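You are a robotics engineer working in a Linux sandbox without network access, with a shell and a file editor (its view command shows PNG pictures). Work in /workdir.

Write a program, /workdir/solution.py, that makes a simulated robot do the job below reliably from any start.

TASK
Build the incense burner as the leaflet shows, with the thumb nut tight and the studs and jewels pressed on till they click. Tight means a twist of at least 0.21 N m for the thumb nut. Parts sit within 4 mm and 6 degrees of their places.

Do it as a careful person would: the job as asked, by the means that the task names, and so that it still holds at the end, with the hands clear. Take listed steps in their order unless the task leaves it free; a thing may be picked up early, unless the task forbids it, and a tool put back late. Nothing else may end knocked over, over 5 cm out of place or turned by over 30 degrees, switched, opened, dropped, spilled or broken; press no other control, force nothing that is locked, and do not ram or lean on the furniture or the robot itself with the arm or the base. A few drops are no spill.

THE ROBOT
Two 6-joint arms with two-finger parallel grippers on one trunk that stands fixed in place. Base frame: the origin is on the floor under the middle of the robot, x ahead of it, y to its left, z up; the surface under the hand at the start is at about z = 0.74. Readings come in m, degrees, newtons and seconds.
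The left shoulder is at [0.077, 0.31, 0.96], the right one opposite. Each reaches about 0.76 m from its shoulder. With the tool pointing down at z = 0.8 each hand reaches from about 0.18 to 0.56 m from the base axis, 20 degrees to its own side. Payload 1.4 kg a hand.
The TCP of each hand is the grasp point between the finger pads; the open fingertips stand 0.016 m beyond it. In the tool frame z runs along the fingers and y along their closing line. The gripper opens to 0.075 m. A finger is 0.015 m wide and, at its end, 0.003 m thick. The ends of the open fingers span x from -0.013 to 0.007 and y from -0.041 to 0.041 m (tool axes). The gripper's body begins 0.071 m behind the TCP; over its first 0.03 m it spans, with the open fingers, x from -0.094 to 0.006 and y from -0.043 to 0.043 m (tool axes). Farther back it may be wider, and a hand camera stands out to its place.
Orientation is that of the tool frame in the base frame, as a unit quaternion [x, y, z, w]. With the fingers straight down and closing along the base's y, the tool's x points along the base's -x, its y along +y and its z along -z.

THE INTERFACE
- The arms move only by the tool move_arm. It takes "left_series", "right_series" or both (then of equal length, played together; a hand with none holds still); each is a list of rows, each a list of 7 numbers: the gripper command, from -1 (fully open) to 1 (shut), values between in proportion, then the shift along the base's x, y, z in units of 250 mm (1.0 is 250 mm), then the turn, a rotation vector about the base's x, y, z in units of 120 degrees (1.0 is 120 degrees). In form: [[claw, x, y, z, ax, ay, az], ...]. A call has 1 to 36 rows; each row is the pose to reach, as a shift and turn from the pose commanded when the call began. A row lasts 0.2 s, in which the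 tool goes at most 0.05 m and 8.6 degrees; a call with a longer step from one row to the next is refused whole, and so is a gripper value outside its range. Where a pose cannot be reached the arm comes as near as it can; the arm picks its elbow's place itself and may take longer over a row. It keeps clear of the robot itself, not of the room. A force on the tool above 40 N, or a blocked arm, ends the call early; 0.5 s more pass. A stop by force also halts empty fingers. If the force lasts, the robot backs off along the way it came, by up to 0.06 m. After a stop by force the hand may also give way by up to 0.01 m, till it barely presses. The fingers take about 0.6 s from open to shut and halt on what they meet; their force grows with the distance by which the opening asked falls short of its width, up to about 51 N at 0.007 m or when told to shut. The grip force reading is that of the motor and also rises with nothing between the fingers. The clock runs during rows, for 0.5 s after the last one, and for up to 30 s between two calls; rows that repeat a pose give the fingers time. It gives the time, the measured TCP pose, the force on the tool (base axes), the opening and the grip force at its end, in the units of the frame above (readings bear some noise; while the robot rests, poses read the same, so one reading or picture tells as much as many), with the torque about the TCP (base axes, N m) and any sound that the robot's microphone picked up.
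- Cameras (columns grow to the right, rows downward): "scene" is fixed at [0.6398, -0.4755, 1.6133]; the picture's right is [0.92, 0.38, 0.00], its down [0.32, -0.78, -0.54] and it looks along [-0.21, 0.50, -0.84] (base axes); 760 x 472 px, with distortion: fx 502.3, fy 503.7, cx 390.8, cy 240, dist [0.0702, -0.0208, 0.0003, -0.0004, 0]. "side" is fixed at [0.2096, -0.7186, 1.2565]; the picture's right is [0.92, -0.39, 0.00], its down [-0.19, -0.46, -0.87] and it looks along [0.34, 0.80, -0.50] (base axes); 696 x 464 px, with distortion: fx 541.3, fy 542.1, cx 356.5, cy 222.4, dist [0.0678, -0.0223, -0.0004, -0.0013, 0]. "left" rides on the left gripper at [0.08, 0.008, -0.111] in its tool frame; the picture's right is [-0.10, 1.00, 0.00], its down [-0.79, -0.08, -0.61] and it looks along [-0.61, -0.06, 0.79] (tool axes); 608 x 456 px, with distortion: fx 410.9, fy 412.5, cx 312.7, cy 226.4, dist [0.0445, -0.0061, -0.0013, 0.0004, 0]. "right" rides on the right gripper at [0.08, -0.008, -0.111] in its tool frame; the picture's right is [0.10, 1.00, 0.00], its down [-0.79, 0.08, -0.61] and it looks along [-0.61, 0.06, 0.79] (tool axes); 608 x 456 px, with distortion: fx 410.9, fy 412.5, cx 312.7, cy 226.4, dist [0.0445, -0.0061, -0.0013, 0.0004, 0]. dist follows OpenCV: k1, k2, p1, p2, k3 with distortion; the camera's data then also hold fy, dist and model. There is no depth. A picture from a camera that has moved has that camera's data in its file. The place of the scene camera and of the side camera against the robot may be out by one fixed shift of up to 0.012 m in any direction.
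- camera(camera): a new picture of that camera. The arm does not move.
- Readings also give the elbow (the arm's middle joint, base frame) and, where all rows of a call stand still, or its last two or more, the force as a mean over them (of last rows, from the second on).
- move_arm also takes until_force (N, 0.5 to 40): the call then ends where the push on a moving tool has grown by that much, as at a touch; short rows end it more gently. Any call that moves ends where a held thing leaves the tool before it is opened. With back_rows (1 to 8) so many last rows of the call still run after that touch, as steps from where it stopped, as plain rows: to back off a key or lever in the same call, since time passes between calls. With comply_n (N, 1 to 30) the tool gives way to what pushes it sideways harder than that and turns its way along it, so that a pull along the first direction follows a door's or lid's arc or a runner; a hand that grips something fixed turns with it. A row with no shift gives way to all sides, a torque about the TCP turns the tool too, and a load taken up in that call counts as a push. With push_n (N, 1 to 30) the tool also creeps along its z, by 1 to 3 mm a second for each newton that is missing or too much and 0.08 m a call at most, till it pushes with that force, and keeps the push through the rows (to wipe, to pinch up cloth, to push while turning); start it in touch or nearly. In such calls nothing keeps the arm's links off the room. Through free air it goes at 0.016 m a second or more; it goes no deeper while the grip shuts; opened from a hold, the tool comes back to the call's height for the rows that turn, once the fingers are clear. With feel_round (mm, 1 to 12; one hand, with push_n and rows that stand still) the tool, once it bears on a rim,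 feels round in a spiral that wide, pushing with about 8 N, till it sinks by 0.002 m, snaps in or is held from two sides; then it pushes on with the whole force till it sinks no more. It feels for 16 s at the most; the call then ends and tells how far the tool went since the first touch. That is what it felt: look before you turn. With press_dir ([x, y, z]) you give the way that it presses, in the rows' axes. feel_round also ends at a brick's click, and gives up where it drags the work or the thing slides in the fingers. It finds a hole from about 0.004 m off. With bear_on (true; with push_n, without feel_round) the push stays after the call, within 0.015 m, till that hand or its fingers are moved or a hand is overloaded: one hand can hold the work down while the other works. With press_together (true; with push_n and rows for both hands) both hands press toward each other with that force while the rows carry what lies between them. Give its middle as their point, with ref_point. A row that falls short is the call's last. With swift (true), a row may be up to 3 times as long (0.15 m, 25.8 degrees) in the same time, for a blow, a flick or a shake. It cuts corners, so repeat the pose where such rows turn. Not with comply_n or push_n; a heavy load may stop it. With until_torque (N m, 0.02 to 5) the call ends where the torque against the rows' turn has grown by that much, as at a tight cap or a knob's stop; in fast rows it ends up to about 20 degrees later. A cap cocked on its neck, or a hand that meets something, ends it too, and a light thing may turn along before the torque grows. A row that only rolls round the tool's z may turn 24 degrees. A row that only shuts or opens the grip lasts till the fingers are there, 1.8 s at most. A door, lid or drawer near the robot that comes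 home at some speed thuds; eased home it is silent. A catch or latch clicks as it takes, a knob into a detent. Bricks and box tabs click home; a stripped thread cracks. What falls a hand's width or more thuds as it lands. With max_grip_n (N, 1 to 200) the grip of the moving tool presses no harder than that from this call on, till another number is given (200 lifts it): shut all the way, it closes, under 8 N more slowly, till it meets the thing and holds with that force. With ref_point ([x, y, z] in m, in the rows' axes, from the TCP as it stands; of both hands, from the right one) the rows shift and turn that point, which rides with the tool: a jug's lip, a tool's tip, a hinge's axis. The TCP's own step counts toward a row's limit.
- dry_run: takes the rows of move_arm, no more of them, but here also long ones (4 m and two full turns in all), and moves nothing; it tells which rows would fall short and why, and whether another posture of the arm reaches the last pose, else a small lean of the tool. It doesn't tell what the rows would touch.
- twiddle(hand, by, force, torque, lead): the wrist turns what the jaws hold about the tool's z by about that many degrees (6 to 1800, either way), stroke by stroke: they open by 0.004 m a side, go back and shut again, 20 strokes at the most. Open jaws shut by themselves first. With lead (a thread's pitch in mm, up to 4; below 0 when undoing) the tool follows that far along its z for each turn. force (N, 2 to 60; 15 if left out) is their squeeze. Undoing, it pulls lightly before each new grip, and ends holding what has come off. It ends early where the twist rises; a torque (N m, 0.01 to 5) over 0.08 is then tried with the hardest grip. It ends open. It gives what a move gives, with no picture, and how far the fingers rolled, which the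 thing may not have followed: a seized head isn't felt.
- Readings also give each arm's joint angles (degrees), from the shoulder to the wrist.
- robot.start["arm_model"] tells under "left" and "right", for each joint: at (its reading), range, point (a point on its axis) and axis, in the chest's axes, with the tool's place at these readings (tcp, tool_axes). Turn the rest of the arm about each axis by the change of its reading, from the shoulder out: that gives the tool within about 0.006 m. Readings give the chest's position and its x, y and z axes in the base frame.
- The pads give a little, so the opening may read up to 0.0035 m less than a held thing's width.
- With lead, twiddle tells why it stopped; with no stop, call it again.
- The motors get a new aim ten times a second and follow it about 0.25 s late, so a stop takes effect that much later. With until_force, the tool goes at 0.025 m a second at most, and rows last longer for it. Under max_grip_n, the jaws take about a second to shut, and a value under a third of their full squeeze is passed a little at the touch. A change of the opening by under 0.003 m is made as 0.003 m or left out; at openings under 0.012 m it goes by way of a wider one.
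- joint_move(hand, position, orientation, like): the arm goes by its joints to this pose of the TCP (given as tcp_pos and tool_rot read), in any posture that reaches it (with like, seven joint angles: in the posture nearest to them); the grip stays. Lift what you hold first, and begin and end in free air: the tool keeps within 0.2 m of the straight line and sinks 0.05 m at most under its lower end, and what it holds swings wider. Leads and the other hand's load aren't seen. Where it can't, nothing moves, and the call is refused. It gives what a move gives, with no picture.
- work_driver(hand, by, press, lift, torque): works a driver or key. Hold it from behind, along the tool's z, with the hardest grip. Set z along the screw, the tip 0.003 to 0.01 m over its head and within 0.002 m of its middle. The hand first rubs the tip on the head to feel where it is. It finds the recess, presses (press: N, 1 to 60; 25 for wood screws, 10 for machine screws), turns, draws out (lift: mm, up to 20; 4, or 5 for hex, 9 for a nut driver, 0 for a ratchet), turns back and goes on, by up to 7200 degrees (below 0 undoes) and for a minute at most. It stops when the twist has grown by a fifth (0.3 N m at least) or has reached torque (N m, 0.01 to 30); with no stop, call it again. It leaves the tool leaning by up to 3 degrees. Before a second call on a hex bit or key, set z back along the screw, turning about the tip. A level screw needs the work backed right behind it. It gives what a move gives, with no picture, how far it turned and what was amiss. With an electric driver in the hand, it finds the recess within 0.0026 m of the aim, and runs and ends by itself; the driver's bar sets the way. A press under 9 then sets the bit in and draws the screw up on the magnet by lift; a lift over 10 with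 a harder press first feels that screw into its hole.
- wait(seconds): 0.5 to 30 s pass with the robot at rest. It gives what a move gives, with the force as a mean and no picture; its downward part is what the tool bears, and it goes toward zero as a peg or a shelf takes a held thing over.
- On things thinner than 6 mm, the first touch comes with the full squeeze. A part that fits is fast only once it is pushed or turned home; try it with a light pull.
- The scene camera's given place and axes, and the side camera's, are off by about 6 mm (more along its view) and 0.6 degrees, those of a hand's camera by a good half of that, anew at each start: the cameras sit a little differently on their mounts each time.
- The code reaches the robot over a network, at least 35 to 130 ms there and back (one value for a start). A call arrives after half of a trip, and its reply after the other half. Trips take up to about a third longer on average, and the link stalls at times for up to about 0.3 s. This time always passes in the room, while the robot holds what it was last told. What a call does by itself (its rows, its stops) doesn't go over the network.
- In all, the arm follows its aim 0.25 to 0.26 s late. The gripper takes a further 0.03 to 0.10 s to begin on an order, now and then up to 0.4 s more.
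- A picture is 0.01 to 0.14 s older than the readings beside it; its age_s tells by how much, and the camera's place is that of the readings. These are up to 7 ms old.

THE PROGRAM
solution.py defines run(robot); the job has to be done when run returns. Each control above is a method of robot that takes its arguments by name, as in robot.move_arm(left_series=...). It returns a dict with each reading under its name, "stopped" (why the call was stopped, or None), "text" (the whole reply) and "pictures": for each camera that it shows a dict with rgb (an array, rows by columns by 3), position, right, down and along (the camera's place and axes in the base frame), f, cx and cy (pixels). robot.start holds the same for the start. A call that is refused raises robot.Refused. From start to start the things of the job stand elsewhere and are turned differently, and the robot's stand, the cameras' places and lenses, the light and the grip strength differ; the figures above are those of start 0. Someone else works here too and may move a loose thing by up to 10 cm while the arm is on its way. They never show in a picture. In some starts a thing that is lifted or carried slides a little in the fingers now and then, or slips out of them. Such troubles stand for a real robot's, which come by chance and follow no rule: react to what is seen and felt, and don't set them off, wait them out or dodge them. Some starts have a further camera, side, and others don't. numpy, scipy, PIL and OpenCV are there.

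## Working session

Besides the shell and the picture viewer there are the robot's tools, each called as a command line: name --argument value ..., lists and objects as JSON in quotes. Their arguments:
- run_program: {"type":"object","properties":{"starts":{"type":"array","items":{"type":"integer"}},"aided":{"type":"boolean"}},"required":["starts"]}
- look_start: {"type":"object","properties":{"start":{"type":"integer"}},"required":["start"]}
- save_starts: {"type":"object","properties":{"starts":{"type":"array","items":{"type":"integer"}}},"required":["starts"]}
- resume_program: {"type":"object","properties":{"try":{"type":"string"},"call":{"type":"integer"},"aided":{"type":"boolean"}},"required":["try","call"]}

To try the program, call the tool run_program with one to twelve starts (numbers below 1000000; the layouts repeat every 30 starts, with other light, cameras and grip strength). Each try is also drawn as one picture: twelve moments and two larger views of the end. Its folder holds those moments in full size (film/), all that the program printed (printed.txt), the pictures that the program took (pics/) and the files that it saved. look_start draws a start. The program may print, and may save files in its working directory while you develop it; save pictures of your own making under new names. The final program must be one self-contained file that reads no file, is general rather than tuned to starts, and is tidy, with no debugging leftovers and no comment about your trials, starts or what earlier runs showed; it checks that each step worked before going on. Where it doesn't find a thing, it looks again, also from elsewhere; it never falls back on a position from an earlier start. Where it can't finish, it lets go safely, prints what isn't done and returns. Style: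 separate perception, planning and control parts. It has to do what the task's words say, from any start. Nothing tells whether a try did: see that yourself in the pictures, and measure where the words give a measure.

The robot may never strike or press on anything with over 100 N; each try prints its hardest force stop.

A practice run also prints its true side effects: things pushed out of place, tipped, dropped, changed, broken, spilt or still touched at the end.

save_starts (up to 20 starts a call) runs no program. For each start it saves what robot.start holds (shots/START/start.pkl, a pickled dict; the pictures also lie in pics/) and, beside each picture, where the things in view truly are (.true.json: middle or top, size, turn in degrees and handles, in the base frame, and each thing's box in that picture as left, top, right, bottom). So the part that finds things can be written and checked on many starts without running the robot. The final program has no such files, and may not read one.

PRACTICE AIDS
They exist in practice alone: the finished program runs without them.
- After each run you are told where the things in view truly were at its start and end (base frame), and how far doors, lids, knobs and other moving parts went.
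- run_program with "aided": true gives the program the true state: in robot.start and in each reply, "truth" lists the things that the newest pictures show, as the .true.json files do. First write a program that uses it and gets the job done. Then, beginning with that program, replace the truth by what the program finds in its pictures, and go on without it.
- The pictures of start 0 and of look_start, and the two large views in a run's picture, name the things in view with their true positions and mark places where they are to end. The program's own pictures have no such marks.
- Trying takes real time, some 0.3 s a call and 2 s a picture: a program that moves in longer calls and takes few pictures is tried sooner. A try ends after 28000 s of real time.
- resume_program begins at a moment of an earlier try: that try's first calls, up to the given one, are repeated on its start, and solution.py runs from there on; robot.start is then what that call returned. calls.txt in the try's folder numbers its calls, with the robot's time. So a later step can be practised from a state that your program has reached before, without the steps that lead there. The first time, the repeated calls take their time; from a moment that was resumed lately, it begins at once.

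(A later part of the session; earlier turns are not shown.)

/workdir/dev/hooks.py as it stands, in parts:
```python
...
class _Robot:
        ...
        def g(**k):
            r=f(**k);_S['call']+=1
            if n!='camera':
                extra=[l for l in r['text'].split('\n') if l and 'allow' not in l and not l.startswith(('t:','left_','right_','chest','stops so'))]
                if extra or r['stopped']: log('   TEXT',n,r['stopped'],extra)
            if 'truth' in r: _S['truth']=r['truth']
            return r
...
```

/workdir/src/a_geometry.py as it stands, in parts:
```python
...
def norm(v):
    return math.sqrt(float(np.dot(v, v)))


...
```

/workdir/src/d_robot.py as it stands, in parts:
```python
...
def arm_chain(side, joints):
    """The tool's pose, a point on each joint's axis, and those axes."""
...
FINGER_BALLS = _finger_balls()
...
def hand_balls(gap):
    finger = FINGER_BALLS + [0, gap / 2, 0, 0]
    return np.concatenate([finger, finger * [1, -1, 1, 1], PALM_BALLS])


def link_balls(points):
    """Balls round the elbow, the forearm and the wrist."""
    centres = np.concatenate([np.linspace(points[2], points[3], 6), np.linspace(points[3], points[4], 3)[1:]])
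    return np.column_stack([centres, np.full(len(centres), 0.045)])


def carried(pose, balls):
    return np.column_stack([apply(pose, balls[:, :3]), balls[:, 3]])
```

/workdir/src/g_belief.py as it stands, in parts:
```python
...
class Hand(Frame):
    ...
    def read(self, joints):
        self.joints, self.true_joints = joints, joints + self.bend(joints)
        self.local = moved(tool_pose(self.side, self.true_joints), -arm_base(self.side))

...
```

```bash
cd /workdir && cat src/i_routes.py src/j_plans.py
```

```text
# =============================================================================
# Planning: clearance and routes
# =============================================================================

PARKED = np.array([0.0, -15, 117.5, 77.5, 0, 0])


class Room:
    """The table's edges, the walls beside it and the leaflet on it, from where bare table was seen."""

    LEAFLET_WIDTH, LEAFLET_TOP, LEAFLET_LEAN = 0.40, 1.03, math.radians(28)
    PLATFORM_FRONT, PLATFORM_MIDDLE, PLATFORM_HALF = 0.15, 0.835, 0.03

    def __init__(self, world):
        bare = cv2.morphologyEx((world.seen_bare > 0).astype(np.uint8), cv2.MORPH_OPEN, np.ones((3, 3), np.uint8))
        xs, ys = world.cells[:, 0, 0], world.cells[0, :, 1]
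        self.near = xs[np.argmax(bare.sum(1) > 25)]
        columns = np.flatnonzero(bare.sum(0) > 6)
        self.right, self.left = (ys[columns[0]], ys[columns[-1]]) if len(columns) else (-0.35, 0.45)
        far = np.maximum((bare * xs[:, None]).max(0), 0.64)
        width = round(self.LEAFLET_WIDTH / world.CELL)
        starts = [i for i in range(len(ys) - width) if self.right <= ys[i] <= self.left - self.LEAFLET_WIDTH]
        fronts = np.array([np.percentile(far[i:i + width], 90) for i in starts] or [0.64])
        self.front = fronts.min()
        blocked = ys[starts][fronts < self.front + 0.015] if starts else np.array([-1.0, 1.0])
        self.leaflet = blocked.min(), blocked.max() + self.LEAFLET_WIDTH

    def holds(self, x, y, radius):
        """Whether something that wide has room on the table there."""
        return self.near + radius < x < self.front - radius and self.right + radius < y < self.left - radius

    def distance(self, points):
        x, y, z = points.T
        sides = np.minimum(y - min(self.right - 0.05, -0.40), max(self.left + 0.02, 0.46) - y)
        leaflet = np.maximum.reduce([
            (self.front - x) * math.cos(self.LEAFLET_LEAN) + (z - TABLE_Z) * math.sin(self.LEAFLET_LEAN),
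            self.leaflet[0] - y, y - self.leaflet[1], z - self.LEAFLET_TOP])
        platform = np.maximum(x - self.PLATFORM_FRONT, np.abs(z - self.PLATFORM_MIDDLE) - self.PLATFORM_HALF)
        base = arm_base('left')
        shoulders = np.maximum(np.hypot(x - base[0], np.abs(y) - base[1]) - 0.06, z - base[2] - 0.06)
        return np.minimum.reduce([sides, leaflet, platform, shoulders])


def ball_gaps(balls, others):
    """For each ball, its distance to the nearest of the others."""
    a, b = balls[:, :3], others[:, :3]
    squares = (a * a).sum(1)[:, None] + (b * b).sum(1) - 2 * a @ b.T
    return (np.sqrt(np.maximum(squares, 0)) - others[:, 3]).min(1) - balls[:, 3]


def cloud_balls(shape, pose):
    return np.column_stack([apply(pose, shape.cloud), np.zeros(len(shape.cloud))])


class Obstacles:
    """What one arm has to keep clear of, with the other arm where it is or at the joints given."""

    def __init__(self, world, room, side, but=(), other_joints=None):
        self.hand, self.room = world.hands[side], room
        self.other_arm = world.hands[OTHER[side]].balls(other_joints)
        self.things = [(inverse(thing.pose), thing.shape, thing.middle) for thing in world.things
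                       if thing not in but and not thing.rides_on(self.hand)]
        self.load = np.concatenate([np.zeros((0, 4))] + [
            cloud_balls(thing.shape, inverse(self.hand.pose) @ thing.pose)
            for thing in world.things if thing.rides_on(self.hand)])

    def gaps(self, balls):
        """Each ball's distance to the nearest obstacle other than the table top."""
        centres, radii = balls[:, :3], balls[:, 3]
        distance = self.room.distance(centres)
        for to_local, shape, middle in self.things:
            near = ((centres - middle) ** 2).sum(1) < (shape.size + radii + 0.03) ** 2
            if near.any():
                distance[near] = np.minimum(distance[near], shape.distance(apply(to_local, centres[near])))
        return np.minimum(distance - radii, ball_gaps(balls, self.other_arm))

    def clearance(self, joints):
        balls = np.concatenate([self.hand.balls(joints), carried(self.hand.pose_at(joints), self.load)])
        return min(self.gaps(balls).min(), (balls[:, 2] - balls[:, 3]).min() - TABLE_Z)


def joint_distance(a, b):
    """Roughly how far the hand's parts move between two postures."""
    return norm(np.radians(b - a) * [0.45, 0.45, 0.4, 0.24, 0.17, 0.13])


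def plan_route(obstacles, goal, margin=0.022):
    """Postures to pass through on a clear way to the goal, or None."""
    hand = obstacles.hand
    start = hand.joints
    ends = [(joints, obstacles.clearance(joints) - 3 * MM) for joints in (start, goal)]

    def clear(joints):
        return obstacles.clearance(joints) > min(margin, *(gap + 0.2 * joint_distance(end, joints) for end, gap in ends))

    def passable(route):
        return all(clear(a + (b - a) * u) for a, b in zip(route, route[1:])
                   for u in np.linspace(0, 1, int(joint_distance(a, b) / 0.018) + 3)[1:-1])

    def lifted(joints, height):
        pose = hand.pose_at(joints)
        inward = unit((arm_base(hand.side) - pose[:3, 3]) * [1, 1, 0])
        for back in (0, 0.3, 0.6, 1.0, 1.6):
            raised = hand.joints_for(moved(pose, (UP + inward * back) * height), 2)
            if raised is not None:
                return raised
        return joints

    def length(route):
        return sum(joint_distance(a, b) + 0.03 for a, b in zip(route, route[1:]))

    rises = [[[]] + [[lifted(end, height)] for height in (0.04, 0.09, 0.16, 0.25)] for end in (start, goal)]
    rises = [[via for via in vias if not via or clear(via[0])] for vias in rises]
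    drawn_in = [[np.concatenate([end[:1], bent, [0, end[5]]]) for end in (start, goal)]
                for bent in ((15, 85, 55), (-5, 90, 70), (-15, 110, 70))]
    routes = [[start] + up + over + down + [goal] for up, down in itertools.product(*rises)
              for over in [[]] + drawn_in + [[(a + b) / 2] for a, b in drawn_in]]
    return next((route[1:] for route in sorted(routes, key=length) if passable(route)), None)


# =============================================================================
# Planning: grasps, seats, and ways to bring a part to its seat
# =============================================================================

HOVER = 35 * MM
FINGER_CORNERS = FINGER_OUTLINE[[0, 1, 3]] * [1, 0, 1]


class Grasp:
    """A way to hold a part: the tool's pose in the part's frame, and the side from which the hand comes."""

    def __init__(self, tool, away, width, cost, seats, inside):
        self.tool, self.away, self.width, self.cost, self.seats, self.inside = tool, away, width, cost, seats, inside

    def opened(self, play):
        return min(self.width + (-play if self.inside else play), FULL_GAP)

    def spun(self, spin):
        return Grasp(spin @ self.tool, spin[:3, :3] @ self.away, self.width, self.cost, self.seats, self.inside)


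def grasps(width, floor, tilts, place=np.eye(4), spins=(0,), cost=0.0, seats=True, inside=False):
    """Grasps on the z axis of `place`, fingertips at `floor`; `tilts` are the least, the best and the most."""
    found = []
    for spin, tilt in itertools.product(spins, range(tilts[0], tilts[2] + 1, 5)):
        attitude = tool_attitude(spin, tilt) @ shift(*-PAD)
        tool = place @ shift(z=floor * MM - apply(attitude, FINGER_CORNERS)[:, 2].min()) @ attitude
        found.append(Grasp(tool, place[:3, 2], width * MM, cost + ((tilt - tilts[1]) / 25) ** 2, seats, inside))
    return found


GRASPS = {
    'foot': grasps(11.8, 122, (0, 15, 45)),
    'stud': grasps(14, 2.2, (-25, 0, 25)) + grasps(4.4, 2, (-40, 5, 90), turn_y(180), seats=False),
    'jewel': grasps(15.8, 1.8, (-25, 0, 40)),
    'band': grasps(37.6, 2, (-35, -5, 40)),
    'bead': grasps(47.6, 9, (-35, -5, 45)),
    'neck': grasps(55.4, 11, (-35, -5, 45)),
    'capital': grasps(47, 12.5, (-25, 0, 45)),
    'washer': grasps(25.8, 1.2, (-25, -5, 35)),
    'nut': grasps(28.4, 5.5, (0, 0, 0)) + grasps(28.4, 4, (5, 5, 40), seats=False),
    'body': grasps(7.7, -20, (5, 20, 50), at_mm(0, 38.5, 89.6) @ turn_x(-6.4), (0, 180)),
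    'liner': grasps(45, 17, (10, 20, 45), inside=True),
    'grate': grasps(12.6, 9, (5, 20, 40)),
    'lid': grasps(17.4, 34, (0, 15, 50), spins=range(0, 90, 15)),
}


class Seat:
    """Where a part belongs on another thing (or, with no base, on the table); it goes on from `rise` above."""

    def __init__(self, name, base, local, rise):
        self.name, self.base, self.local, self.rise = name, base, local, rise

    @property
    def pose(self):
        return self.local if self.base is None else self.base.pose @ self.local

    @property
    def away(self):
        return UP if self.base is None else self.pose[:3, 2]


class Option:
    """A planned move with its cost; it is false where no move was found."""

    def __init__(self, cost=math.inf, **details):
        self.cost = cost
        self.__dict__.update(details)

    def __bool__(self):
        return bool(self.cost < math.inf)

    def then(self, cost, **details):
        return Option(**{**self.__dict__, **details, 'cost': self.cost + cost})


def cheapest(options):
    return min(options, key=lambda option: option.cost, default=Option())


def cheapest_after(options, extra_cost):
    """The cheapest option once a further, dearly computed cost is added."""
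    best = Option()
    for option in sorted(options, key=lambda o: o.cost):
        if option.cost >= best.cost:
            break
        best = cheapest([best, option.then(extra_cost(option))])
    return best


def pick_rise(thing):
    return 60 * MM if thing.name == 'foot' else HOVER


def spins_of(shape):
    return [turn_z(angle) for angle in range(0, 360, shape.period or 15)]


def along_pads(tool, direction):
    return unit(direction - tool[:3, 1] * (direction @ tool[:3, 1]))


def gap_cost(gap):
    return math.inf if gap < 1.5 * MM else (max(0.0, 7 - gap / MM) / 3) ** 2 + (max(0.0, 16 - gap / MM) / 16) ** 2


class Planner:
    def __init__(self, world, room):
        self.world, self.room = world, room
        self.random = np.random.default_rng(0)

    def obstacles(self, side, but=(), other_joints=PARKED):
        return Obstacles(self.world, self.room, side, but, other_joints)

    def posture_cost(self, side, *tools):
        hand = self.world.hands[side]
        to_model, cost = inverse(hand.stand), 0.0
        for tool in tools:
            joints = solve_joints(side, to_model @ tool, -10)
            if joints is None:
                return math.inf
            joints = joints - hand.offsets
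            margins = np.minimum(joints - JOINT_LOW, JOINT_HIGH - joints)
            if margins.min() < 3:
                return math.inf
            cost = max(cost, ((np.maximum([15, 15, 30, 18, 20, 20] - margins, 0) / 13) ** 2).sum()
                       + (joints[4] / 60) ** 2 + (joints[5] / 110) ** 2)
        return cost

    def crowding_cost(self, obstacles, tool, lift, gap):
        """What it costs that things are near the hand on its way along `lift`."""
        hand = obstacles.hand
        balls = hand.balls(hand.joints_for(tool), gap)
        balls[2 * len(FINGER_BALLS):, 3] += 6 * MM
        heights = np.linspace(5 * MM, norm(lift), 2 + int(norm(lift) / 0.025))
        swept = np.concatenate([balls + np.append(unit(lift) * height, 0) for height in heights])
        if (balls[:, 2] - balls[:, 3]).min() < TABLE_Z:
            return math.inf
        return gap_cost(obstacles.gaps(swept).min())

    def station(self, obstacles, seat, grasp, play):
        """The best of a shape's like-looking spins for a hand to work at a seat."""
        options, pose, away = [], seat.pose, seat.away
        for spin in spins_of(SHAPES[seat.name]):
            tool = pose @ spin @ grasp.tool
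            lift = along_pads(tool, away) * seat.rise
            cost = self.posture_cost(obstacles.hand.side, tool, moved(tool, lift)) + (tool[:3, 1] @ away / 0.6) ** 2
            options.append(Option(cost, spin=spin, tool=tool, lift=lift))
        return cheapest_after(options, lambda o: self.crowding_cost(obstacles, o.tool, o.lift, grasp.opened(play)))

    def picks(self, thing, pose=None):
        """All ways to take a thing from the table, where it is or where it might be put."""
        lying = Seat(thing.name, None, thing.pose if pose is None else pose, pick_rise(thing))
        found = []
        for side in SIDES:
            obstacles = self.obstacles(side, [t for t in self.world.things if t.rides_on(thing)])
            for grasp in GRASPS[thing.name]:
                station = self.station(obstacles, lying, grasp, 14 * MM)
                if station:
                    found.append(Option(station.cost + grasp.cost, thing=thing, side=side,
                                        grasp=grasp.spun(station.spin), passes=False))
        return found

    def setting(self, thing, side, grasp, seat):
        if seat.base is not None and not grasp.seats:
            return Option()
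        return self.station(self.obstacles(side, [t for t in self.world.things if t.rides_on(thing)]), seat, grasp, 8 * MM)

    def carry(self, picks, seat):
        """The best way for one hand to take a thing and set it on a seat."""
        return cheapest_after(picks, lambda p: self.setting(p.thing, p.side, p.grasp, seat).cost).then(0, seat=seat)

    def meeting(self, thing, side, held, seat, samples=2500):
        """Where one hand can pass a thing to the other, so that this one can set it on the seat."""
        taker, pairs = OTHER[side], []
        for grasp in GRASPS[thing.name]:
            cost = grasp.cost + self.setting(thing, taker, grasp, seat).cost
            for spun in map(grasp.spun, spins_of(thing.shape)) if cost < math.inf else ():
                relative = inverse(held.tool) @ spun.tool
                balls = hand_balls(spun.width)
                balls[2 * len(FINGER_BALLS):, 3] += 10 * MM
                gap = ball_gaps(carried(relative, balls), hand_balls(held.opened(3 * MM))).min()
                pairs.append(Option(cost + gap_cost(gap + 2 * MM) + 0.5 * relative[1, 1] ** 2, grasp=spun))
        least = cheapest(pairs).cost
        pairs = [pair for pair in pairs if pair.cost < least + 1.2]
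        options, to_part = [], inverse(held.tool)
        low = [self.room.near + 0.06, -0.2, 0.80, 10, 20, -115]
        high = [0.52, 0.2, 1.05, 110, 100, 115]
        for x, y, z, inward, tilt, roll in self.random.uniform(low, high, (samples if pairs else 0, 6)):
            giving = shift(x, y, z) @ tool_attitude(-inward * SIDES[side], tilt) @ turn_z(roll)
            cost = self.posture_cost(side, giving, moved(giving, (giving @ to_part)[:3, :3] @ held.away * HOVER))
            for pair in self.random.choice(pairs, 4) if cost < 2.5 else ():
                pose = giving @ to_part
                taking, lift = pose @ pair.grasp.tool, pose[:3, :3] @ pair.grasp.away * HOVER
                options.append(pair.then(cost + self.posture_cost(taker, taking, moved(taking, lift)) + 7 * (z - 0.8),
                                         giving=giving, taking=taking, lift=lift))
        around = {each: self.obstacles(each, [thing]) for each in SIDES}

        def crowding(option):
            stops = [(side, option.giving), (side, moved(option.giving, -option.lift)),
                     (taker, option.taking), (taker, moved(option.taking, option.lift))]
            gaps = [around[each].clearance(self.world.hands[each].joints_for(tool)) for each, tool in stops]
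            return gap_cost(min(gaps) - 12 * MM)
        return cheapest_after(options, crowding)

    def pass_over(self, picks, seat):
        """The best way to take a thing with one hand and set it on a seat with the other."""
        firsts = [cheapest(p for p in picks if p.side == side and p.grasp.away[2] < 0) for side in SIDES]
        best = cheapest_after(firsts, lambda p: self.meeting(p.thing, p.side, p.grasp, seat, 600).cost)
        return best.then(0, seat=seat, passes=True)

    def free_spots(self, thing, sides, keep_clear=(), wanted=5):
        """Clear places on the table that are handy for these arms."""
        radius = thing.shape.radius
        spots = np.array([cell for cell in self.world.cells[::2, ::2].reshape(-1, 3)
                          if self.room.holds(cell[0], cell[1], radius + 0.02)])
        taken = np.concatenate([cloud_balls(t.shape, t.pose) for t in [*self.world.things, *keep_clear] if t is not thing])
        gaps = ball_gaps(np.column_stack([spots * [1, 1, 0], np.full(len(spots), radius)]), taken * [1, 1, 0, 0])
        costs = (np.maximum(0.06 - gaps, 0) / 0.03) ** 2 + 1e3 * (gaps < 0.025)
        for side in sides:
            costs += ((np.linalg.norm((spots - arm_base(side))[:, :2], axis=1) - 0.36) / 0.1) ** 2
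        costs += 2 * np.linalg.norm(spots - thing.middle, axis=1)
        chosen = []
        for index in np.argsort(costs)[:np.count_nonzero(costs < 1e3)]:
            if len(chosen) < wanted and all(norm(spots[index] - other) > 0.05 for other in chosen):
                chosen.append(spots[index])
        return [spot * [1, 1, 0] for spot in chosen]

    def table_seats(self, thing, spots):
        yaws = range(0, thing.shape.period or 1, 30)
        return [Seat(thing.name, None, moved(resting(thing.shape, USUAL_TILTS.get(thing.name, (0,))[0], yaw), spot), HOVER)
                for spot in spots for yaw in yaws]

    def straight(self, picks, seat):
        return self.carry(picks, seat) or self.pass_over(picks, seat)

    def relay(self, thing, picks, seat):
        """The best way to put a thing down where it can then be taken to its seat."""
        options = []
        for sides in (['left'], ['right'], SIDES):
            for stop in self.table_seats(thing, self.free_spots(thing, sides, wanted=2)):
                options.append(self.straight(picks, stop))
        return cheapest_after(options, lambda o: self.straight(self.picks(thing, o.seat.pose), seat).cost)

    def site(self, foot):
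        """Where the foot is handy for both arms, with the loose parts that lie in the way there."""
        others = [t for t in self.world.things if not t.rides_on(foot)]
        clouds = [apply(t.pose, t.shape.cloud) for t in others]
        half, nut = foot.shape.high[0], at_mm(0, 0, 180) @ GRASPS['nut'][0].tool
        options = []
        for x, y in self.world.cells[..., :2].reshape(-1, 2):
            reaches = {side: norm((arm_base(side) - [x, y, 0])[:2]) for side in SIDES}
            nearer = min(reaches, key=reaches.get)
            if reaches[nearer] < 0.44 and self.room.holds(x, y, half + 0.015):
                pose = shift(x, y, TABLE_Z)
                gaps = [np.abs(cloud[:, :2] - [x, y]).max(1).min() - half for cloud in clouds]
                in_the_way = [t for t, gap in zip(others, gaps) if gap < (0.02 if t.name in GRASPS else 0.012)]
                if all(t.name in GRASPS for t in in_the_way):
                    cost = 0.6 * self.posture_cost(nearer, pose @ turn_z(heading(pose[:3, 3] - arm_base(nearer))) @ nut)
                    cost += (max(0.0, reaches[OTHER[nearer]] - 0.42) / 0.07) ** 2 + 0.5 * len(in_the_way)
                    cost += sum(max(0.0, 0.04 - gap) for gap in gaps if gap > 0.02) / 0.08 + 2 * max(0.0, -y)
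                    options.append(Option(cost, pose=pose, in_the_way=in_the_way))
        return cheapest(options)
```

```bash
cd /workdir && cat src/k_arms.py src/l_skills.py dev/hooks.py dev/xlib.py dev/x2.py dev/x3.py
```

```text
# =============================================================================
# Control: the arms
# =============================================================================


class Setback(Exception):
    """Something did not go as planned; the step can be tried again."""


def eased(count):
    u = np.arange(1, count + 1) / count
    return 0.3 * u + 0.7 * u * u * (3 - 2 * u)


class Arms:
    """Turns true poses into rows for the robot, and books its readings and pictures in the world."""

    ROW_SHIFT, ROW_TURN, ROWS = 0.045, math.radians(8), 20

    def __init__(self, robot, world):
        self.robot, self.world = robot, world
        self.read = {}
        self._book(robot.start)
        self.aim = dict(self.read)
        self.gap_asked = {side: hand.gap for side, hand in world.hands.items()}

    def _book(self, reply):
        self.reply = reply
        for side in SIDES:
            self.read[side] = pose_from_reading(reply[f'{side}_tcp_pos'], reply[f'{side}_tool_rot'])
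            joints = solve_joints(side, self.read[side], -20)
            if joints is None:
                joints = joints_from_reading(side, reply[f'{side}_joint angles'])
            self.world.read_arm(side, joints, reply[f'{side}_finger_gap'])

    def _row_share(self, a, b):
        step = twist_between(a, b)
        return max(norm(step[:3]) / self.ROW_SHIFT, norm(step[3:]) / self.ROW_TURN)

    def _spaced(self, pose_at, least=1):
        """Poses along a path given over 0..1, near enough to each other for rows."""
        count = least
        while True:
            poses = [pose_at(u) for u in eased(count)]
            share = max(map(self._row_share, [pose_at(0.0)] + poses, poses))
            if share <= 1:
                return poses
            count = math.ceil(count * share)

    def _toward(self, side, aim, least=1):
        start = self.aim[side]
        twist = twist_between(start, aim)
        return self._spaced(lambda u: twisted(start, u * twist), least)

    def send(self, side, aims, **options):
        claw = float(np.clip(1 - 2 * self.gap_asked[side] / FULL_GAP, -1, 1))
        for first in range(0, len(aims), self.ROWS):
            chunk = aims[first:first + self.ROWS]
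            rows = [[claw] + (twist_between(self.aim[side], aim) / spread(250, 120)).tolist() for aim in chunk]
            try:
                self._book(self.robot.move_arm(**{f'{side}_series': rows}, **options))
            except self.robot.Refused as refusal:
                raise Setback(f'a move was refused ({refusal})') from refusal
            self.aim[side] = chunk[-1]
            if self.reply['stopped']:
                self.aim[side] = self.read[side]
                raise Setback(f'the {side} arm was stopped ({self.reply["stopped"]})')

    def follow(self, side, route):
        """Goes through free air, by way of the postures of a route."""
        start = self.world.hands[side].joints
        self.aim[side], aims = tool_pose(side, start), []
        for a, b in zip([start] + route, route):
            aims += self._spaced(lambda u: tool_pose(side, a + (b - a) * u), 2)
        self.send(side, aims + aims[-1:])

    def joints_for(self, side, pose):
        joints = self.world.hands[side].joints_for(pose, -2)
        if joints is None:
            raise Setback(f'a pose is out of the {side} arm\'s reach')
        return joints

    def nudge(self, side, pose, gain=1.0):
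        """Moves the aim in a straight line by what the tool is off a pose."""
        error = twist_between(self.read[side], tool_pose(side, self.joints_for(side, pose)))
        aims = self._toward(side, twisted(self.aim[side], gain * error), 1 + int(norm(error[:3]) / 0.012))
        self.send(side, aims + aims[-1:])

    def settle(self, side, pose, axis, sideways, lengthways, tries=8):
        """Nudges until the tool rests near enough to a pose, across and along an axis."""
        for attempt in range(tries):
            error = twist_between(self.world.hands[side].pose, pose)
            along = error[:3] @ axis
            if abs(along) < lengthways and norm(error[:3] - along * axis) < sideways and norm(error[3:]) < 0.02:
                break
            self.nudge(side, pose, 0.75 if attempt else 1.0)

    def press(self, side, pose, force, rows=3, hold=2):
        """Aims so that the tool, at that pose, bears on what it touches with this force and no torque."""
        joints = self.joints_for(side, pose)
        torques = arm_jacobian(side, joints)[:3].T @ force
        aims = self._toward(side, tool_pose(side, joints + np.degrees(torques / JOINT_STIFFNESS) + JOINT_SAG * torques), rows)
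        self.send(side, aims + aims[-1:] * hold)

    def set_gap(self, side, gap, **options):
        self.gap_asked[side] = gap
        self.send(side, [self.aim[side]] * 2, **options)

    def picture(self, name, data=None):
        picture = Picture(name, data or self.robot.camera(camera=name)['pictures'][name])
        if name in SIDES:
            known = self.world.cameras.get(name)
            mount = known.local if known else inverse(self.read[name]) @ picture.nominal
            picture.mask_fingers(mount, self.world.hands[name].gap)
        return picture


# =============================================================================
# Control: looking, picking, passing and laying down
# =============================================================================

SURVEY_VIEWS = [(0.16, 0, 0.98), (0.36, 0, 0.97), (0.36, 35, 0.97), (0.22, 55, 0.98)]  # reach, turn inward, height


class Skills:
    def __init__(self, robot):
        self.world = World()
        self.arms = Arms(robot, self.world)
        self.planner = Planner(self.world, Room(self.world))
        self.holding = {}

    def go(self, side, joints):
        route = plan_route(self.planner.obstacles(side, other_joints=None), joints)
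        if route is None:
            raise Setback(f'there is no clear way for the {side} arm')
        self.arms.follow(side, route)

    def go_to(self, side, pose):
        self.go(side, self.arms.joints_for(side, pose))

    def park(self, side):
        if joint_distance(self.world.hands[side].joints, PARKED) > 0.04:
            self.go(side, PARKED)

    def survey(self):
        world, arms = self.world, self.arms
        shots = {name: arms.picture(name, data) for name, data in arms.robot.start['pictures'].items()}
        for side in SIDES:
            first = shots.pop(side)
            arms.gap_asked[side] = 35 * MM
            arms.follow(side, [PARKED])
            second = arms.picture(side)
            world.add_camera(first, find_mount([(p, p.finger_gap) for p in (first, second)], first.mount))
            arms.set_gap(side, 5 * MM)
        for name, picture in shots.items():
            world.add_camera(picture)
        self.scan('scene')
        for side, sign in SIDES.items():
            for reach, inward, height in SURVEY_VIEWS:
                pose = shift(*arm_base(side)[:2], height) @ turn_z(-sign * inward) @ shift(reach) @ tool_attitude(0, 0)
                arms.follow(side, [solve_joints(side, pose, -10)])
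                self.scan(side)
            arms.follow(side, [PARKED])
        self.planner.room = Room(world)
        world.foot = world.named('foot')[0]

    def scan(self, name):
        picture = self.arms.picture(name)
        self.world.detect(picture)
        self.world.map_table(picture)

    def look(self, side, *things):
        picture = self.arms.picture(side)
        return [self.world.track(picture, thing) for thing in things]

    def confirm(self, side, thing, *others):
        """Makes sure that a thing is where it should be; if not, books what the picture shows instead."""
        world, picture = self.world, self.arms.picture(side)
        if not world.track(picture, thing):
            if thing is world.foot:
                world.find_foot(picture) or world.find_foot(self.arms.picture('scene'))
            elif world.is_loose(thing):
                world.forget(thing)
                world.detect(picture)
            raise Setback(f'the {thing.name} is not where it was')
        return [world.track(picture, other) for other in others]

    def close_on(self, side, thing, grasp, away):
        """From the hover pose, brings the open fingers round a thing and shuts them."""
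        arms, hand = self.arms, self.world.hands[side]
        self.confirm(side, thing)
        arms.nudge(side, moved(thing.pose @ grasp.tool, away * 10 * MM))
        self.look(side, thing)
        arms.settle(side, moved(thing.pose @ grasp.tool, away * 10 * MM), away, 3 * MM, 8 * MM)
        arms.settle(side, thing.pose @ grasp.tool, away, 1.8 * MM, 1 * MM)
        arms.set_gap(side, FULL_GAP if grasp.inside else 0.0)
        if abs(hand.gap - grasp.width) > 4 * MM:
            raise Setback(f'the {thing.name} is not in the fingers')
        self.world.seize(thing, hand, grasp.tool)
        self.holding[side] = grasp

    def back_off(self, side, offset):
        self.arms.nudge(side, moved(self.world.hands[side].pose, offset))

    def pick(self, side, thing, grasp):
        self.park(OTHER[side])
        tool = thing.pose @ grasp.tool
        away = along_pads(tool, UP)
        self.arms.gap_asked[side] = grasp.opened(14 * MM)
        self.go_to(side, moved(tool, away * pick_rise(thing)))
        self.close_on(side, thing, grasp, away)
        self.back_off(side, away * HOVER)
        self.look(side, thing)

    def held_as(self, side, thing):
        grasp = self.holding[side].spun(np.eye(4))
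        grasp.tool = inverse(thing.local)
        return grasp

    def let_go(self, side, thing, onto):
        self.world.belief.attach(thing, onto)
        self.arms.set_gap(side, self.holding.pop(side).opened(8 * MM))

    def pass_over(self, side, thing, seat):
        held, taker = self.held_as(side, thing), OTHER[side]
        meeting = self.planner.meeting(thing, side, held, seat)
        if not meeting:
            raise Setback(f'the {thing.name} cannot be passed to the {taker} hand')
        self.go_to(side, meeting.giving)
        self.look(side, thing)
        away = thing.pose[:3, :3] @ meeting.grasp.away
        self.arms.gap_asked[taker] = meeting.grasp.opened(14 * MM)
        self.go_to(taker, moved(thing.pose @ meeting.grasp.tool, away * HOVER))
        self.close_on(taker, thing, meeting.grasp, away)
        self.arms.set_gap(side, self.holding.pop(side).opened(6 * MM))
        self.back_off(side, thing.pose[:3, :3] @ held.away * HOVER)
        self.look(taker, thing)
        self.park(side)
        return taker

    def lay_down(self, side, thing, seat):
        setting = self.planner.setting(thing, side, self.held_as(side, thing), seat)
        self.go_to(side, moved(setting.tool, setting.lift))
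        self.arms.nudge(side, moved(setting.tool, UP * 4 * MM))
        self.arms.nudge(side, moved(setting.tool, UP * -3 * MM))
        self.let_go(side, thing, None)
        self.back_off(side, setting.lift)
        self.world.lay(thing, thing.pose, 3, 3)
        self.look(side, thing)



# ---------------------------------------------------------------- dev hooks
import pickle,time,sys,traceback,io
np.set_printoptions(precision=1,suppress=True,linewidth=220)
_LOG=open('log.txt','w',buffering=1)
_S=dict(call=0,pic=0,moves=[])
def log(*a): print('[%d]'%_S['call'],*a,file=_LOG)
def say(*a): log('##',*a)
class _Robot:
    def __init__(s,r): s._r=r;s.start=r.start;s.Refused=r.Refused
    def __getattr__(s,n):
        f=getattr(s._r,n)
        def g(**k):
            r=f(**k);_S['call']+=1
            if n!='camera':
                extra=[l for l in r['text'].split('\n') if l and 'allow' not in l and not l.startswith(('t:','left_','right_','chest','stops so'))]
                if extra or r['stopped']: log('   TEXT',n,r['stopped'],extra)
            if 'truth' in r: _S['truth']=r['truth']
            return r
        return g
def _wrap(cls,name):
    def deco(f):
        old=getattr(cls,name);setattr(cls,name,lambda s,*a,**k:f(old,s,*a,**k))
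    return deco
def mmdeg(t): return np.r_[t[:3]/MM,np.degrees(t[3:])]
@_wrap(Arms,'send')
def _(old,s,side,aims,**k):
    a0,r0=s.aim[side],s.read[side]
    try: old(s,side,aims,**k)
    finally: _S['moves'].append((side,a0,r0,aims[-1],s.read[side],len(aims),sys._getframe(2).f_code.co_name,s.reply[side+'_force']))
@_wrap(Arms,'nudge')
def _(old,s,side,pose,*a,**k):
    e0=mmdeg(twist_between(pose,s.world.hands[side].pose));old(s,side,pose,*a,**k)
    log('      nudge',side[0],e0[:3],'->',mmdeg(twist_between(pose,s.world.hands[side].pose)),'F',s.reply[side+'_force'])
@_wrap(Arms,'press')
def _(old,s,side,pose,force,*a,**k):
    old(s,side,pose,force,*a,**k)
    log('     press',side[0],force,'->',mmdeg(twist_between(pose,s.world.hands[side].pose)),'F',s.reply[side+'_force'],'gap %.1f'%(s.world.hands[side].gap/MM))
@_wrap(Arms,'set_gap')
def _(old,s,side,gap,**k):
    old(s,side,gap,**k);log('     gap',side[0],'%.1f -> %.1f'%(gap/MM,s.world.hands[side].gap/MM),s.reply[side+'_grasp_force'])
@_wrap(Arms,'picture')
def _(old,s,*a,**k):
    p=old(s,*a,**k);p.call=_S['call'];return p
def overlay(p,fit,name):
    pix=fit.outline.pixels;c=(pix.min(0)+pix.max(0))/2;r=max((pix.max(0)-pix.min(0)).max()/2+12,45)
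    sc=160/r;M=np.array([[sc,0,160-c[0]*sc],[0,sc,160-c[1]*sc]])
    im=cv2.warpAffine((255*(np.clip(p.rgb[...,::-1],0,255)/255.)**.7).astype(np.uint8),M,(320,320),flags=cv2.INTER_CUBIC)
    for u,ok in zip(pix*sc+M[:,2],(np.abs(fit.misses)<1)&(fit.weights>.4)): cv2.circle(im,(int(u[0]*16),int(u[1]*16)),10,(0,255,0) if ok else (0,0,255),-1,cv2.LINE_AA,4)
    if p.name in SIDES: im=im[::-1,::-1].copy()
    cv2.putText(im,'%d %s %s %.2f s%.1f'%(p.call,p.name[0],name,fit.support,fit.surprise),(2,12),0,.45,(0,255,255),1)
    os.makedirs('ov',exist_ok=True);cv2.imwrite('ov/%04d_%s.jpg'%(p.call,name),im)
@_wrap(World,'fit')
def _(old,s,p,t,*a,**k):
    fit=old(s,p,t,*a,**k)
    if fit is None: log('    fit',p.name,t.name,None)
    else:
        pose=t.shape.alike(s.cameras[p.name].pose@fit.pose,t.pose)
        log('    fit',p.name,t.name,'n%d sup %.2f surprise %.1f'%(fit.count,fit.support,fit.surprise),mmdeg(twist_between(t.pose,pose)));overlay(p,fit,t.name)
    return fit
class _P(pickle.Pickler):
    def persistent_id(s,o):
        if isinstance(o,Shape): return ('shape',o.name)
        if isinstance(o,_Robot): return ('robot',0)
        if isinstance(o,type) and globals().get(o.__name__) is o: return ('class',o.__name__)
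def checkpoint(obj,tag):
    os.makedirs('cp',exist_ok=True)
    with open('cp/%04d_%s.pkl'%(_S['call'],tag),'wb') as f: _P(f).dump((obj,_S['call']))
def restore(path,robot=None):
    class U(pickle.Unpickler):
        def persistent_load(s,i): return SHAPES[i[1]] if i[0]=='shape' else robot if i[0]=='robot' else globals()[i[1]]
    obj,_S['call']=U(open(path,'rb')).load();return obj
def run(robot):
    try: experiment(_Robot(robot))
    except Exception: log(traceback.format_exc());print('crashed')
    log('cpu %.0f'%time.process_time());pickle.dump(_S['moves'],open('moves.pkl','wb'))
def hover(k,side,t,seat,gate):
    s=k.planner.setting(t,side,k.held_as(side,t),seat)
    k.go_to(side,moved(s.tool,s.lift))
    at=lambda h:seat.pose@shift(z=h*MM)@s.spin@inverse(t.local)
    k.world.belief.loosen(t,k.world.slack(t,spread([.3,.05,.3],[.2,1,.2])))
    k.confirm(side,seat.base,t)
    k.arms.settle(side,at(gate+5),seat.away,1.5*MM,2*MM)
    k.look(side,seat.base,t)
    k.arms.settle(side,at(gate+2.5),seat.away,.7*MM,1.5*MM)
    return at
def where(t,seat): log('   AT',mmdeg(twist_between(np.eye(4),t.shape.alike(inverse(seat.pose)@t.pose,np.eye(4)))))
def retry(f):
    for i in range(3):
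        try: return f()
        except Setback as e: say('setback',e)
    raise Setback('gave up')
def site(k):
    w=k.world;P=k.planner;foot=w.foot;s=P.site(foot)
    for t in s.in_the_way:
        pk=P.picks(t);o=cheapest(P.carry(pk,st) for st in P.table_seats(t,P.free_spots(t,[cheapest(pk).side],[Thing(foot.shape,s.pose)],3)))
        say('clear',t.name,o.cost);k.pick(o.side,t,o.grasp);k.lay_down(o.side,t,o.seat)
    o=P.carry(P.picks(foot),Seat('foot',None,s.pose,HOVER*2));say('foot',o.cost)
    k.pick(o.side,foot,o.grasp);k.lay_down(o.side,foot,o.seat)
def fetch(k,seat):
    w=k.world;P=k.planner
    o=cheapest(P.straight(P.picks(t),seat) for t in w.named(seat.name) if t.evidence>3 and w.is_loose(t));t=o.thing;side=o.side;say(seat.name,o.cost,side)
    k.pick(side,t,o.grasp)
    if o.passes: side=k.pass_over(side,t,seat)
    return side,t
def begin(robot):
    k=Skills(robot);k.survey();w=k.world
    say([(t.name,round(float(t.evidence))) for t in w.things if t.evidence<8],w.missing());checkpoint(k,'surveyed')
    retry(lambda:site(k));checkpoint(k,'sited');return k

def resume(robot):
    import glob
    for d in sorted(glob.glob('/workdir/runs/*/cp'),reverse=True):
        for f in glob.glob(d+'/*.pkl'):
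            n=int(os.path.basename(f)[:4])
            try: t=[float(l.split()[1]) for l in open(d+'/../calls.txt') if l.split()[0]==str(n)][0]
            except Exception: continue
            if abs(t-robot.start['t'])<.3:
                o=restore(f,robot);k=o[0] if isinstance(o,tuple) else o
                if all(norm(k.arms.read[h][:3,3]-robot.start[h+'_tcp_pos'])<.004 for h in SIDES):
                    log('resumed',f);k.arms._book(robot.start);return o
    raise Exception('no checkpoint at %s'%robot.start['t'])
def experiment(robot):
    k,side,t,seat,at0=resume(robot);w=k.world;A=k.arms;hand=w.hands[side];foot=w.foot
    spin=inverse(seat.pose)@at0@t.local
    at=lambda h:seat.pose@shift(z=h*MM)@spin@inverse(t.local)
    def look():
        w.belief.loosen(hand,np.diag(np.radians([.05,.03,.03,.08,.15,.15])**2));k.look(side,foot,t)
    def rel(): return mmdeg(twist_between(np.eye(4),t.shape.alike(inverse(seat.pose)@t.pose,np.eye(4))))[:3]
    for i in range(15):
        A.settle(side,at(13),UP,1*MM,1.5*MM,3);look();A.settle(side,at(13),UP,.8*MM,1.5*MM,3);p0=rel()
        a0=A.aim[side];m='peck rosette feel'.split()[i%3]
        if m=='peck':
            A.send(side,[moved(a0,-UP*d*MM) for d in (3,6,10,15,20,20)])
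        elif m=='rosette':
            A.send(side,[moved(a0,(turn_z(17*j)[:3,0]*(1+j*.2)*math.sin(j*math.pi/2)-UP*(1.5+j*.4))*MM) for j in range(17)]+[moved(a0,-UP*d*MM) for d in (14,20,20)])
        else:
            try: A.send(side,[a0]*3,push_n=8,feel_round=3,press_dir=[0,0,-1])
            except Setback as e: pass
        p1=rel();F=A.reply[side+'_force'];w.belief.loosen(hand,np.diag(np.radians([.1,.1,.1,.3,.3,.3])**2));look();say(m,p0,p1,'seen',rel(),F)
        if m=='feel':
            for j in range(8):
                A.send(side,[moved(A.aim[side],UP*.008)]*2)
                if rel()[2]>12: break
            A.aim[side]=A.read[side]
        else: A.send(side,[moved(a0,UP*d*MM) for d in (-5,7,7)])
        w.belief.loosen(hand,np.diag(np.radians([.1,.1,.1,.3,.3,.3])**2));look()
def experiment(robot):
    import re
    w=World();A=Arms(robot,w);rng=np.random.default_rng(1);out=[]
    for h in SIDES: A.gap_asked[h]=.02;A.follow(h,[PARKED])
    def probe(tag,T):
        q=solve_joints('right',T,0)
        if q is None: return 0
        q0=w.hands['right'].joints;Q=[q0+(q-q0)*u for u in np.linspace(0,1,31)[1:]]
        rows=[[.4]+(twist_between(A.aim['right'],tool_pose('right',x))/spread(250,120)).tolist() for x in Q]
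        try: txt=robot._r.dry_run(right_series=rows)['text']
        except robot.Refused as e: txt='REF'+str(e)
        out.append((tag,w.hands['left'].joints,Q,txt));return 1
    def many(tag,n,lo,hi):
        while n>0:
            x,y,z,az,ti,ro=rng.uniform(lo,hi);n-=probe(tag,shift(x,y,z)@tool_attitude(az,ti)@turn_z(ro))
    many('park',70,[.25,.08,.76,0,0,-30],[.42,.3,1,120,45,30])
    many('self',90,[.17,-.5,.76,-60,-30,-90],[.32,0,1,120,60,90])
    for q in ([-32,11,132,-57,-55,6],[-10,20,110,20,-50,60]):
        A.follow('left',[np.array([q[0],-10,110,q[3],q[4],q[5]],float)]);T=w.hands['left'].pose;n=40
        while n>0:
            a=rng.uniform(-1,1,6);n-=probe('meet',T@shift(0,0,.016)@turn_y(50*a[0])@turn_z(180*a[1])@turn_y(180+30*a[2])@shift(0,0,-.018))
    pickle.dump(out,open('dry.pkl','wb'))
```

```bash
cd /workdir && cat dev/load.py && python - <<'E'
import pickle,collections,re
D=pickle.load(open('runs/013_start9/dry.pkl','rb'))
c=collections.Counter()
for tag,ql,Q,txt in D:
    c[(tag,re.sub(r'[-\d.]+','N',txt)[:150])]+=1
for k,v in c.most_common(14): print(v,k)
for tag in ('park','self','meet'):
    for t,ql,Q,txt in D:
        if t==tag and 'short' in txt: print(txt[:700]);print();break
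E
```

```text
import glob,pickle,time,sys
for f in sorted(glob.glob('/workdir/src/*.py')): exec(compile(open(f).read(),f,'exec'))
np.set_printoptions(precision=2,suppress=True,linewidth=200)
def entries(run):
    for t,c,r,l in pickle.load(open(f'/workdir/runs/{run}/log.pkl','rb')):
        p=Picture(c,r['pictures'][c]);p.raw=r['pictures'][c]['rgb'];p.tag=t;p.l=l;p.run=run
        if c in SIDES:
            p.tool=pose_from_reading(l[c+'_tcp_pos'],l[c+'_tool_rot']);p.q=joints_from_reading(c,l[c+'_joint angles'])
            p.mask_fingers(inverse(p.tool)@p.nominal,l[c+'_finger_gap'])
        yield p
def draw(p,pix,sc=3,pad=12,size=None,cols=None):
    lo=np.maximum(pix.min(0)-pad,0).astype(int);hi=np.minimum(pix.max(0)+pad,[p.width,p.height]).astype(int)
    if size: sc=size/max(hi-lo)
    im=(255*(np.clip(p.rgb[lo[1]:hi[1],lo[0]:hi[0],::-1],0,255)/255.)**.65).astype(np.uint8)
    im=cv2.resize(im,None,fx=sc,fy=sc,interpolation=cv2.INTER_CUBIC)
    for i,u in enumerate((pix-lo+.5)*sc-.5): cv2.circle(im,(int(u[0]*16),int(u[1]*16)),14,(0,255,0) if cols is None or cols[i] else (0,0,255),-1,cv2.LINE_AA,4)
    return im
def sheet(ims,cols,out='/workdir/dev/v.png'):
    h=max(i.shape[0] for i in ims); w=max(i.shape[1] for i in ims)
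    ims=[cv2.copyMakeBorder(i,0,h-i.shape[0],0,w-i.shape[1],0) for i in ims]
    while len(ims)%cols: ims.append(np.zeros_like(ims[0]))
    cv2.imwrite(out,np.vstack([np.hstack(ims[i:i+cols]) for i in range(0,len(ims),cols)]))
def label(im,t): cv2.putText(im,t,(2,12),0,.42,(0,255,255),1);return im
RUNS6=['006_start%d'%s for s in (0,1,3,7,9,17,21,44)]
exec(open('/workdir/dev/dims.py').read())
def viewer(p,shape):
    def at(T):
        m=shape.outline(inverse(T)[:3,3]);k=p.shows(apply(T,m[0]));return [c[k] for c in m]
    return at
def true_pose(t):
    n=NAMES[t['name']];c=t['centre']
    return shift(c[0],c[1],c[2]-t['size'][2]/2 if abs(c[2]-t['size'][2]/2-.74)>.002 else .74)@turn_z(t['yaw'])
def cam_prior(p,cam,T,sd=spread(4,2.5),own=spread(1,1)):
    L=lever(T[:3,3]-p.tool[:3,3]);C=L@np.diag(sd**2)@L.T+np.diag(own**2);A=twist_axes(cam[:3,:3].T);return A@C@A.T
def restore(path):
    class U(pickle.Unpickler):
        def persistent_load(s,i): return SHAPES[i[1]] if i[0]=='shape' else None if i[0]=='robot' else globals()[i[1]]
    return U(open(glob.glob(path)[0],'rb')).load()[0]
79 ('self', 'every row is in reach')
72 ('meet', 'every row is in reach')
58 ('park', 'every row is in reach')
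5 ('park', 'right hand would fall short: row N (row N: the arm would meet the other arm; short by N m and N degrees; no clear posture reaches the last pose from h')
5 ('meet', "right hand would fall short: row N (row N: the arm can't take that pose from this posture; short by N m and N degrees; another posture of the arm reac")
3 ('park', 'right hand would fall short: row N, N (row N: the arm would meet the other arm; short by N m and N degrees; no clear posture reaches the last pose fro')
3 ('self', "right hand would fall short: row N (row N: the arm would meet the robot's body; short by N m and N degrees; no clear posture reaches the last pose fro")
3 ('self', "right hand would fall short: row N, N, N, N, N, N, N, N, N, N, N, N, N, N, N, N, N (row N: the arm would meet the robot's body; short by N m and N deg")
3 ('meet', 'right hand would fall short: row N (row N: joint N at its end (N is at the shoulder); short by N m and N degrees; another posture of the arm reaches t')
2 ('park', 'right hand would fall short: row N, N, N (row N: the arm would meet the other arm; short by N m and N degrees; no clear posture reaches the last pose ')
1 ('park', "right hand would fall short: row N, N, N (row N: the arm would meet the robot's body; short by N m and N degrees; no clear posture reaches the last po")
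1 ('park', "right hand would fall short: row N, N (row N: the arm would meet the robot's body; short by N m and N degrees; no clear posture reaches the last pose ")
1 ('self', "right hand would fall short: row N, N, N, N (row N: the arm would meet the robot's body; short by N m and N degrees; no clear posture reaches the last")
1 ('self', "right hand would fall short: row N, N, N, N, N, N, N, N, N, N, N, N, N, N (row N: the arm would meet the robot's body; short by N m and N degrees; ano")
right hand would fall short: row 30 (row 30: the arm would meet the other arm; short by 0.02 m and 1.0 degrees; no clear posture reaches the last pose from here; it does with the tool turned by [11.0, 8.0, 7.0] degrees about the base axes)

right hand would fall short: row 27, 28, 29, 30 (row 27: the arm would meet the robot's body; short by 0.014 m and 2.0 degrees; no clear posture reaches the last pose from here; it does with the tool turned by [-19.0, 16.0, -16.0] degrees about the base axes)

right hand would fall short: row 29 (row 29: joint 4 at its end (1 is at the shoulder); short by 0.018 m and 271.0 degrees; another posture of the arm reaches the last pose)
```

```bash
cd /workdir && cat > dev/t9.py <<'E'
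exec(open('/workdir/dev/load.py').read())
import re
D=pickle.load(open('runs/013_start9/dry.pkl','rb'))
def balls(side,q,gap=.02):
    T,P,_=arm_chain(side,q)
    up=np.column_stack([np.linspace(P[1],P[2],5),np.full(5,.045)])
    return np.concatenate([carried(T,hand_balls(gap)),link_balls(P),up])
nf=2*len(FINGER_BALLS);names=['fing']*nf+['rail']*16+['motor']*2+['stalk']*3+['cam']+['fore']*6+['wrist']*2+['upper']*5
def gap(a,b):
    d=np.linalg.norm(a[:,None,:3]-b[None,:,:3],axis=2)-a[:,None,3]-b[None,:,3];d[:nf,:nf]=1
    i,j=np.unravel_index(d.argmin(),d.shape);return d[i,j]*1e3,names[i],names[j]
ok=[]
for tag,ql,Q,txt in D:
    L=balls('left',ql)
    m=re.search(r'\(row (\d+): ([^;]*);',txt)
    if m and 'other arm' in m[2]:
        r=int(m[1])-1;print(tag,'blocked',gap(balls('right',Q[r]),L),'before',gap(balls('right',Q[r-1]),L))
    elif m and 'body' in m[2]:
        r=int(m[1])-1;B=balls('right',Q[r]);x,y,z=B[:,:3].T
        pl=np.maximum(x-.15,np.abs(z-.835)-.03)-B[:,3];pl[-5:]=1;sh=np.maximum(np.hypot(x-.06,np.abs(y)-.3)-.06,z-1.02)-B[:,3];sh[-5:]=1
        print(tag,'body plat %.0f %s shoulder %.0f %s'%(pl.min()*1e3,names[pl.argmin()],sh.min()*1e3,names[sh.argmin()]),B[pl.argmin()])
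    elif not m: ok.append((min(gap(balls('right',q),L) for q in Q[-8:]),tag))
    else: pass
for tag in ('park','meet'): print([(round(g[0]),g[1],g[2]) for g,t in sorted(ok) if t==tag][:10])
E
python dev/t9.py; grep -h "would meet" runs/01[012]*/log.txt | cut -c1-250
```

```text
park blocked (np.float64(29.958768382554513), 'cam', 'upper') before (np.float64(46.48516247683002), 'wrist', 'rail')
park blocked (np.float64(24.775998022865412), 'rail', 'fing') before (np.float64(37.182905755329216), 'rail', 'fing')
park blocked (np.float64(35.642489996870474), 'fore', 'rail') before (np.float64(48.29179772065209), 'fore', 'rail')
park body plat -16 cam shoulder 93 fore [ 0.16 -0.01  0.87  0.03]
park blocked (np.float64(37.4805024944357), 'rail', 'fing') before (np.float64(49.352730665360404), 'rail', 'fing')
park blocked (np.float64(40.27452511091721), 'wrist', 'fing') before (np.float64(47.579507084367116), 'wrist', 'rail')
park blocked (np.float64(35.932948118544516), 'rail', 'fing') before (np.float64(49.230358855865134), 'rail', 'fing')
park blocked (np.float64(28.302059893053688), 'rail', 'fing') before (np.float64(37.53184040585752), 'wrist', 'rail')
park body plat -6 cam shoulder 92 cam [0.17 0.16 0.85 0.03]
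park blocked (np.float64(36.48970513213774), 'fore', 'rail') before (np.float64(42.545539465500504), 'fore', 'rail')
park blocked (np.float64(27.21875239336527), 'rail', 'fing') before (np.float64(40.11241689537296), 'rail', 'fing')
park blocked (np.float64(41.98719321685568), 'wrist', 'rail') before (np.float64(53.052007138208054), 'wrist', 'rail')
self body plat -31 cam shoulder 94 fore [ 0.14 -0.12  0.86  0.03]
self body plat -6 rail shoulder 90 cam [ 0.15 -0.03  0.88  0.02]
self body plat 84 fing shoulder -24 cam [ 0.24 -0.27  0.95  0.01]
self body plat -6 fing shoulder 90 fore [ 0.15 -0.05  0.87  0.01]
self body plat 62 fing shoulder -15 cam [ 0.22 -0.29  0.94  0.01]
self body plat 11 fing shoulder 54 cam [ 0.16 -0.19  0.82  0.  ]
self body plat 6 fing shoulder 44 fore [ 0.17 -0.41  0.88  0.01]
self body plat 47 fing shoulder -23 cam [ 0.2  -0.32  0.91  0.  ]
self body plat -18 cam shoulder 75 fore [ 0.13 -0.06  0.87  0.03]
self body plat 43 fing shoulder -25 cam [ 0.2  -0.24  0.91  0.  ]
self body plat 61 fing shoulder -26 cam [ 0.22 -0.26  0.93  0.  ]
[(-14, 'rail', 'fing'), (16, 'rail', 'rail'), (20, 'rail', 'rail'), (22, 'rail', 'rail'), (28, 'rail', 'fing'), (38, 'rail', 'fing'), (39, 'rail', 'fing'), (41, 'rail', 'rail'), (47, 'rail', 'rail'), (47, 'rail', 'fing')]
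[(17, 'rail', 'fing'), (19, 'rail', 'fing'), (37, 'rail', 'fing'), (46, 'rail', 'fing'), (51, 'rail', 'rail'), (56, 'rail', 'fing'), (59, 'rail', 'fing'), (70, 'rail', 'fing'), (74, 'rail', 'fing'), (76, 'rail', 'fing')]
[63]    TEXT move_arm None ['right hand out of reach, approached as far as the arm can: row 14 (row 14: the arm would meet the other arm; short by 0.026 m and 0.0 degrees)', "right joints allow a turn about the tool's z of: [80.0, 0.0]"]
```

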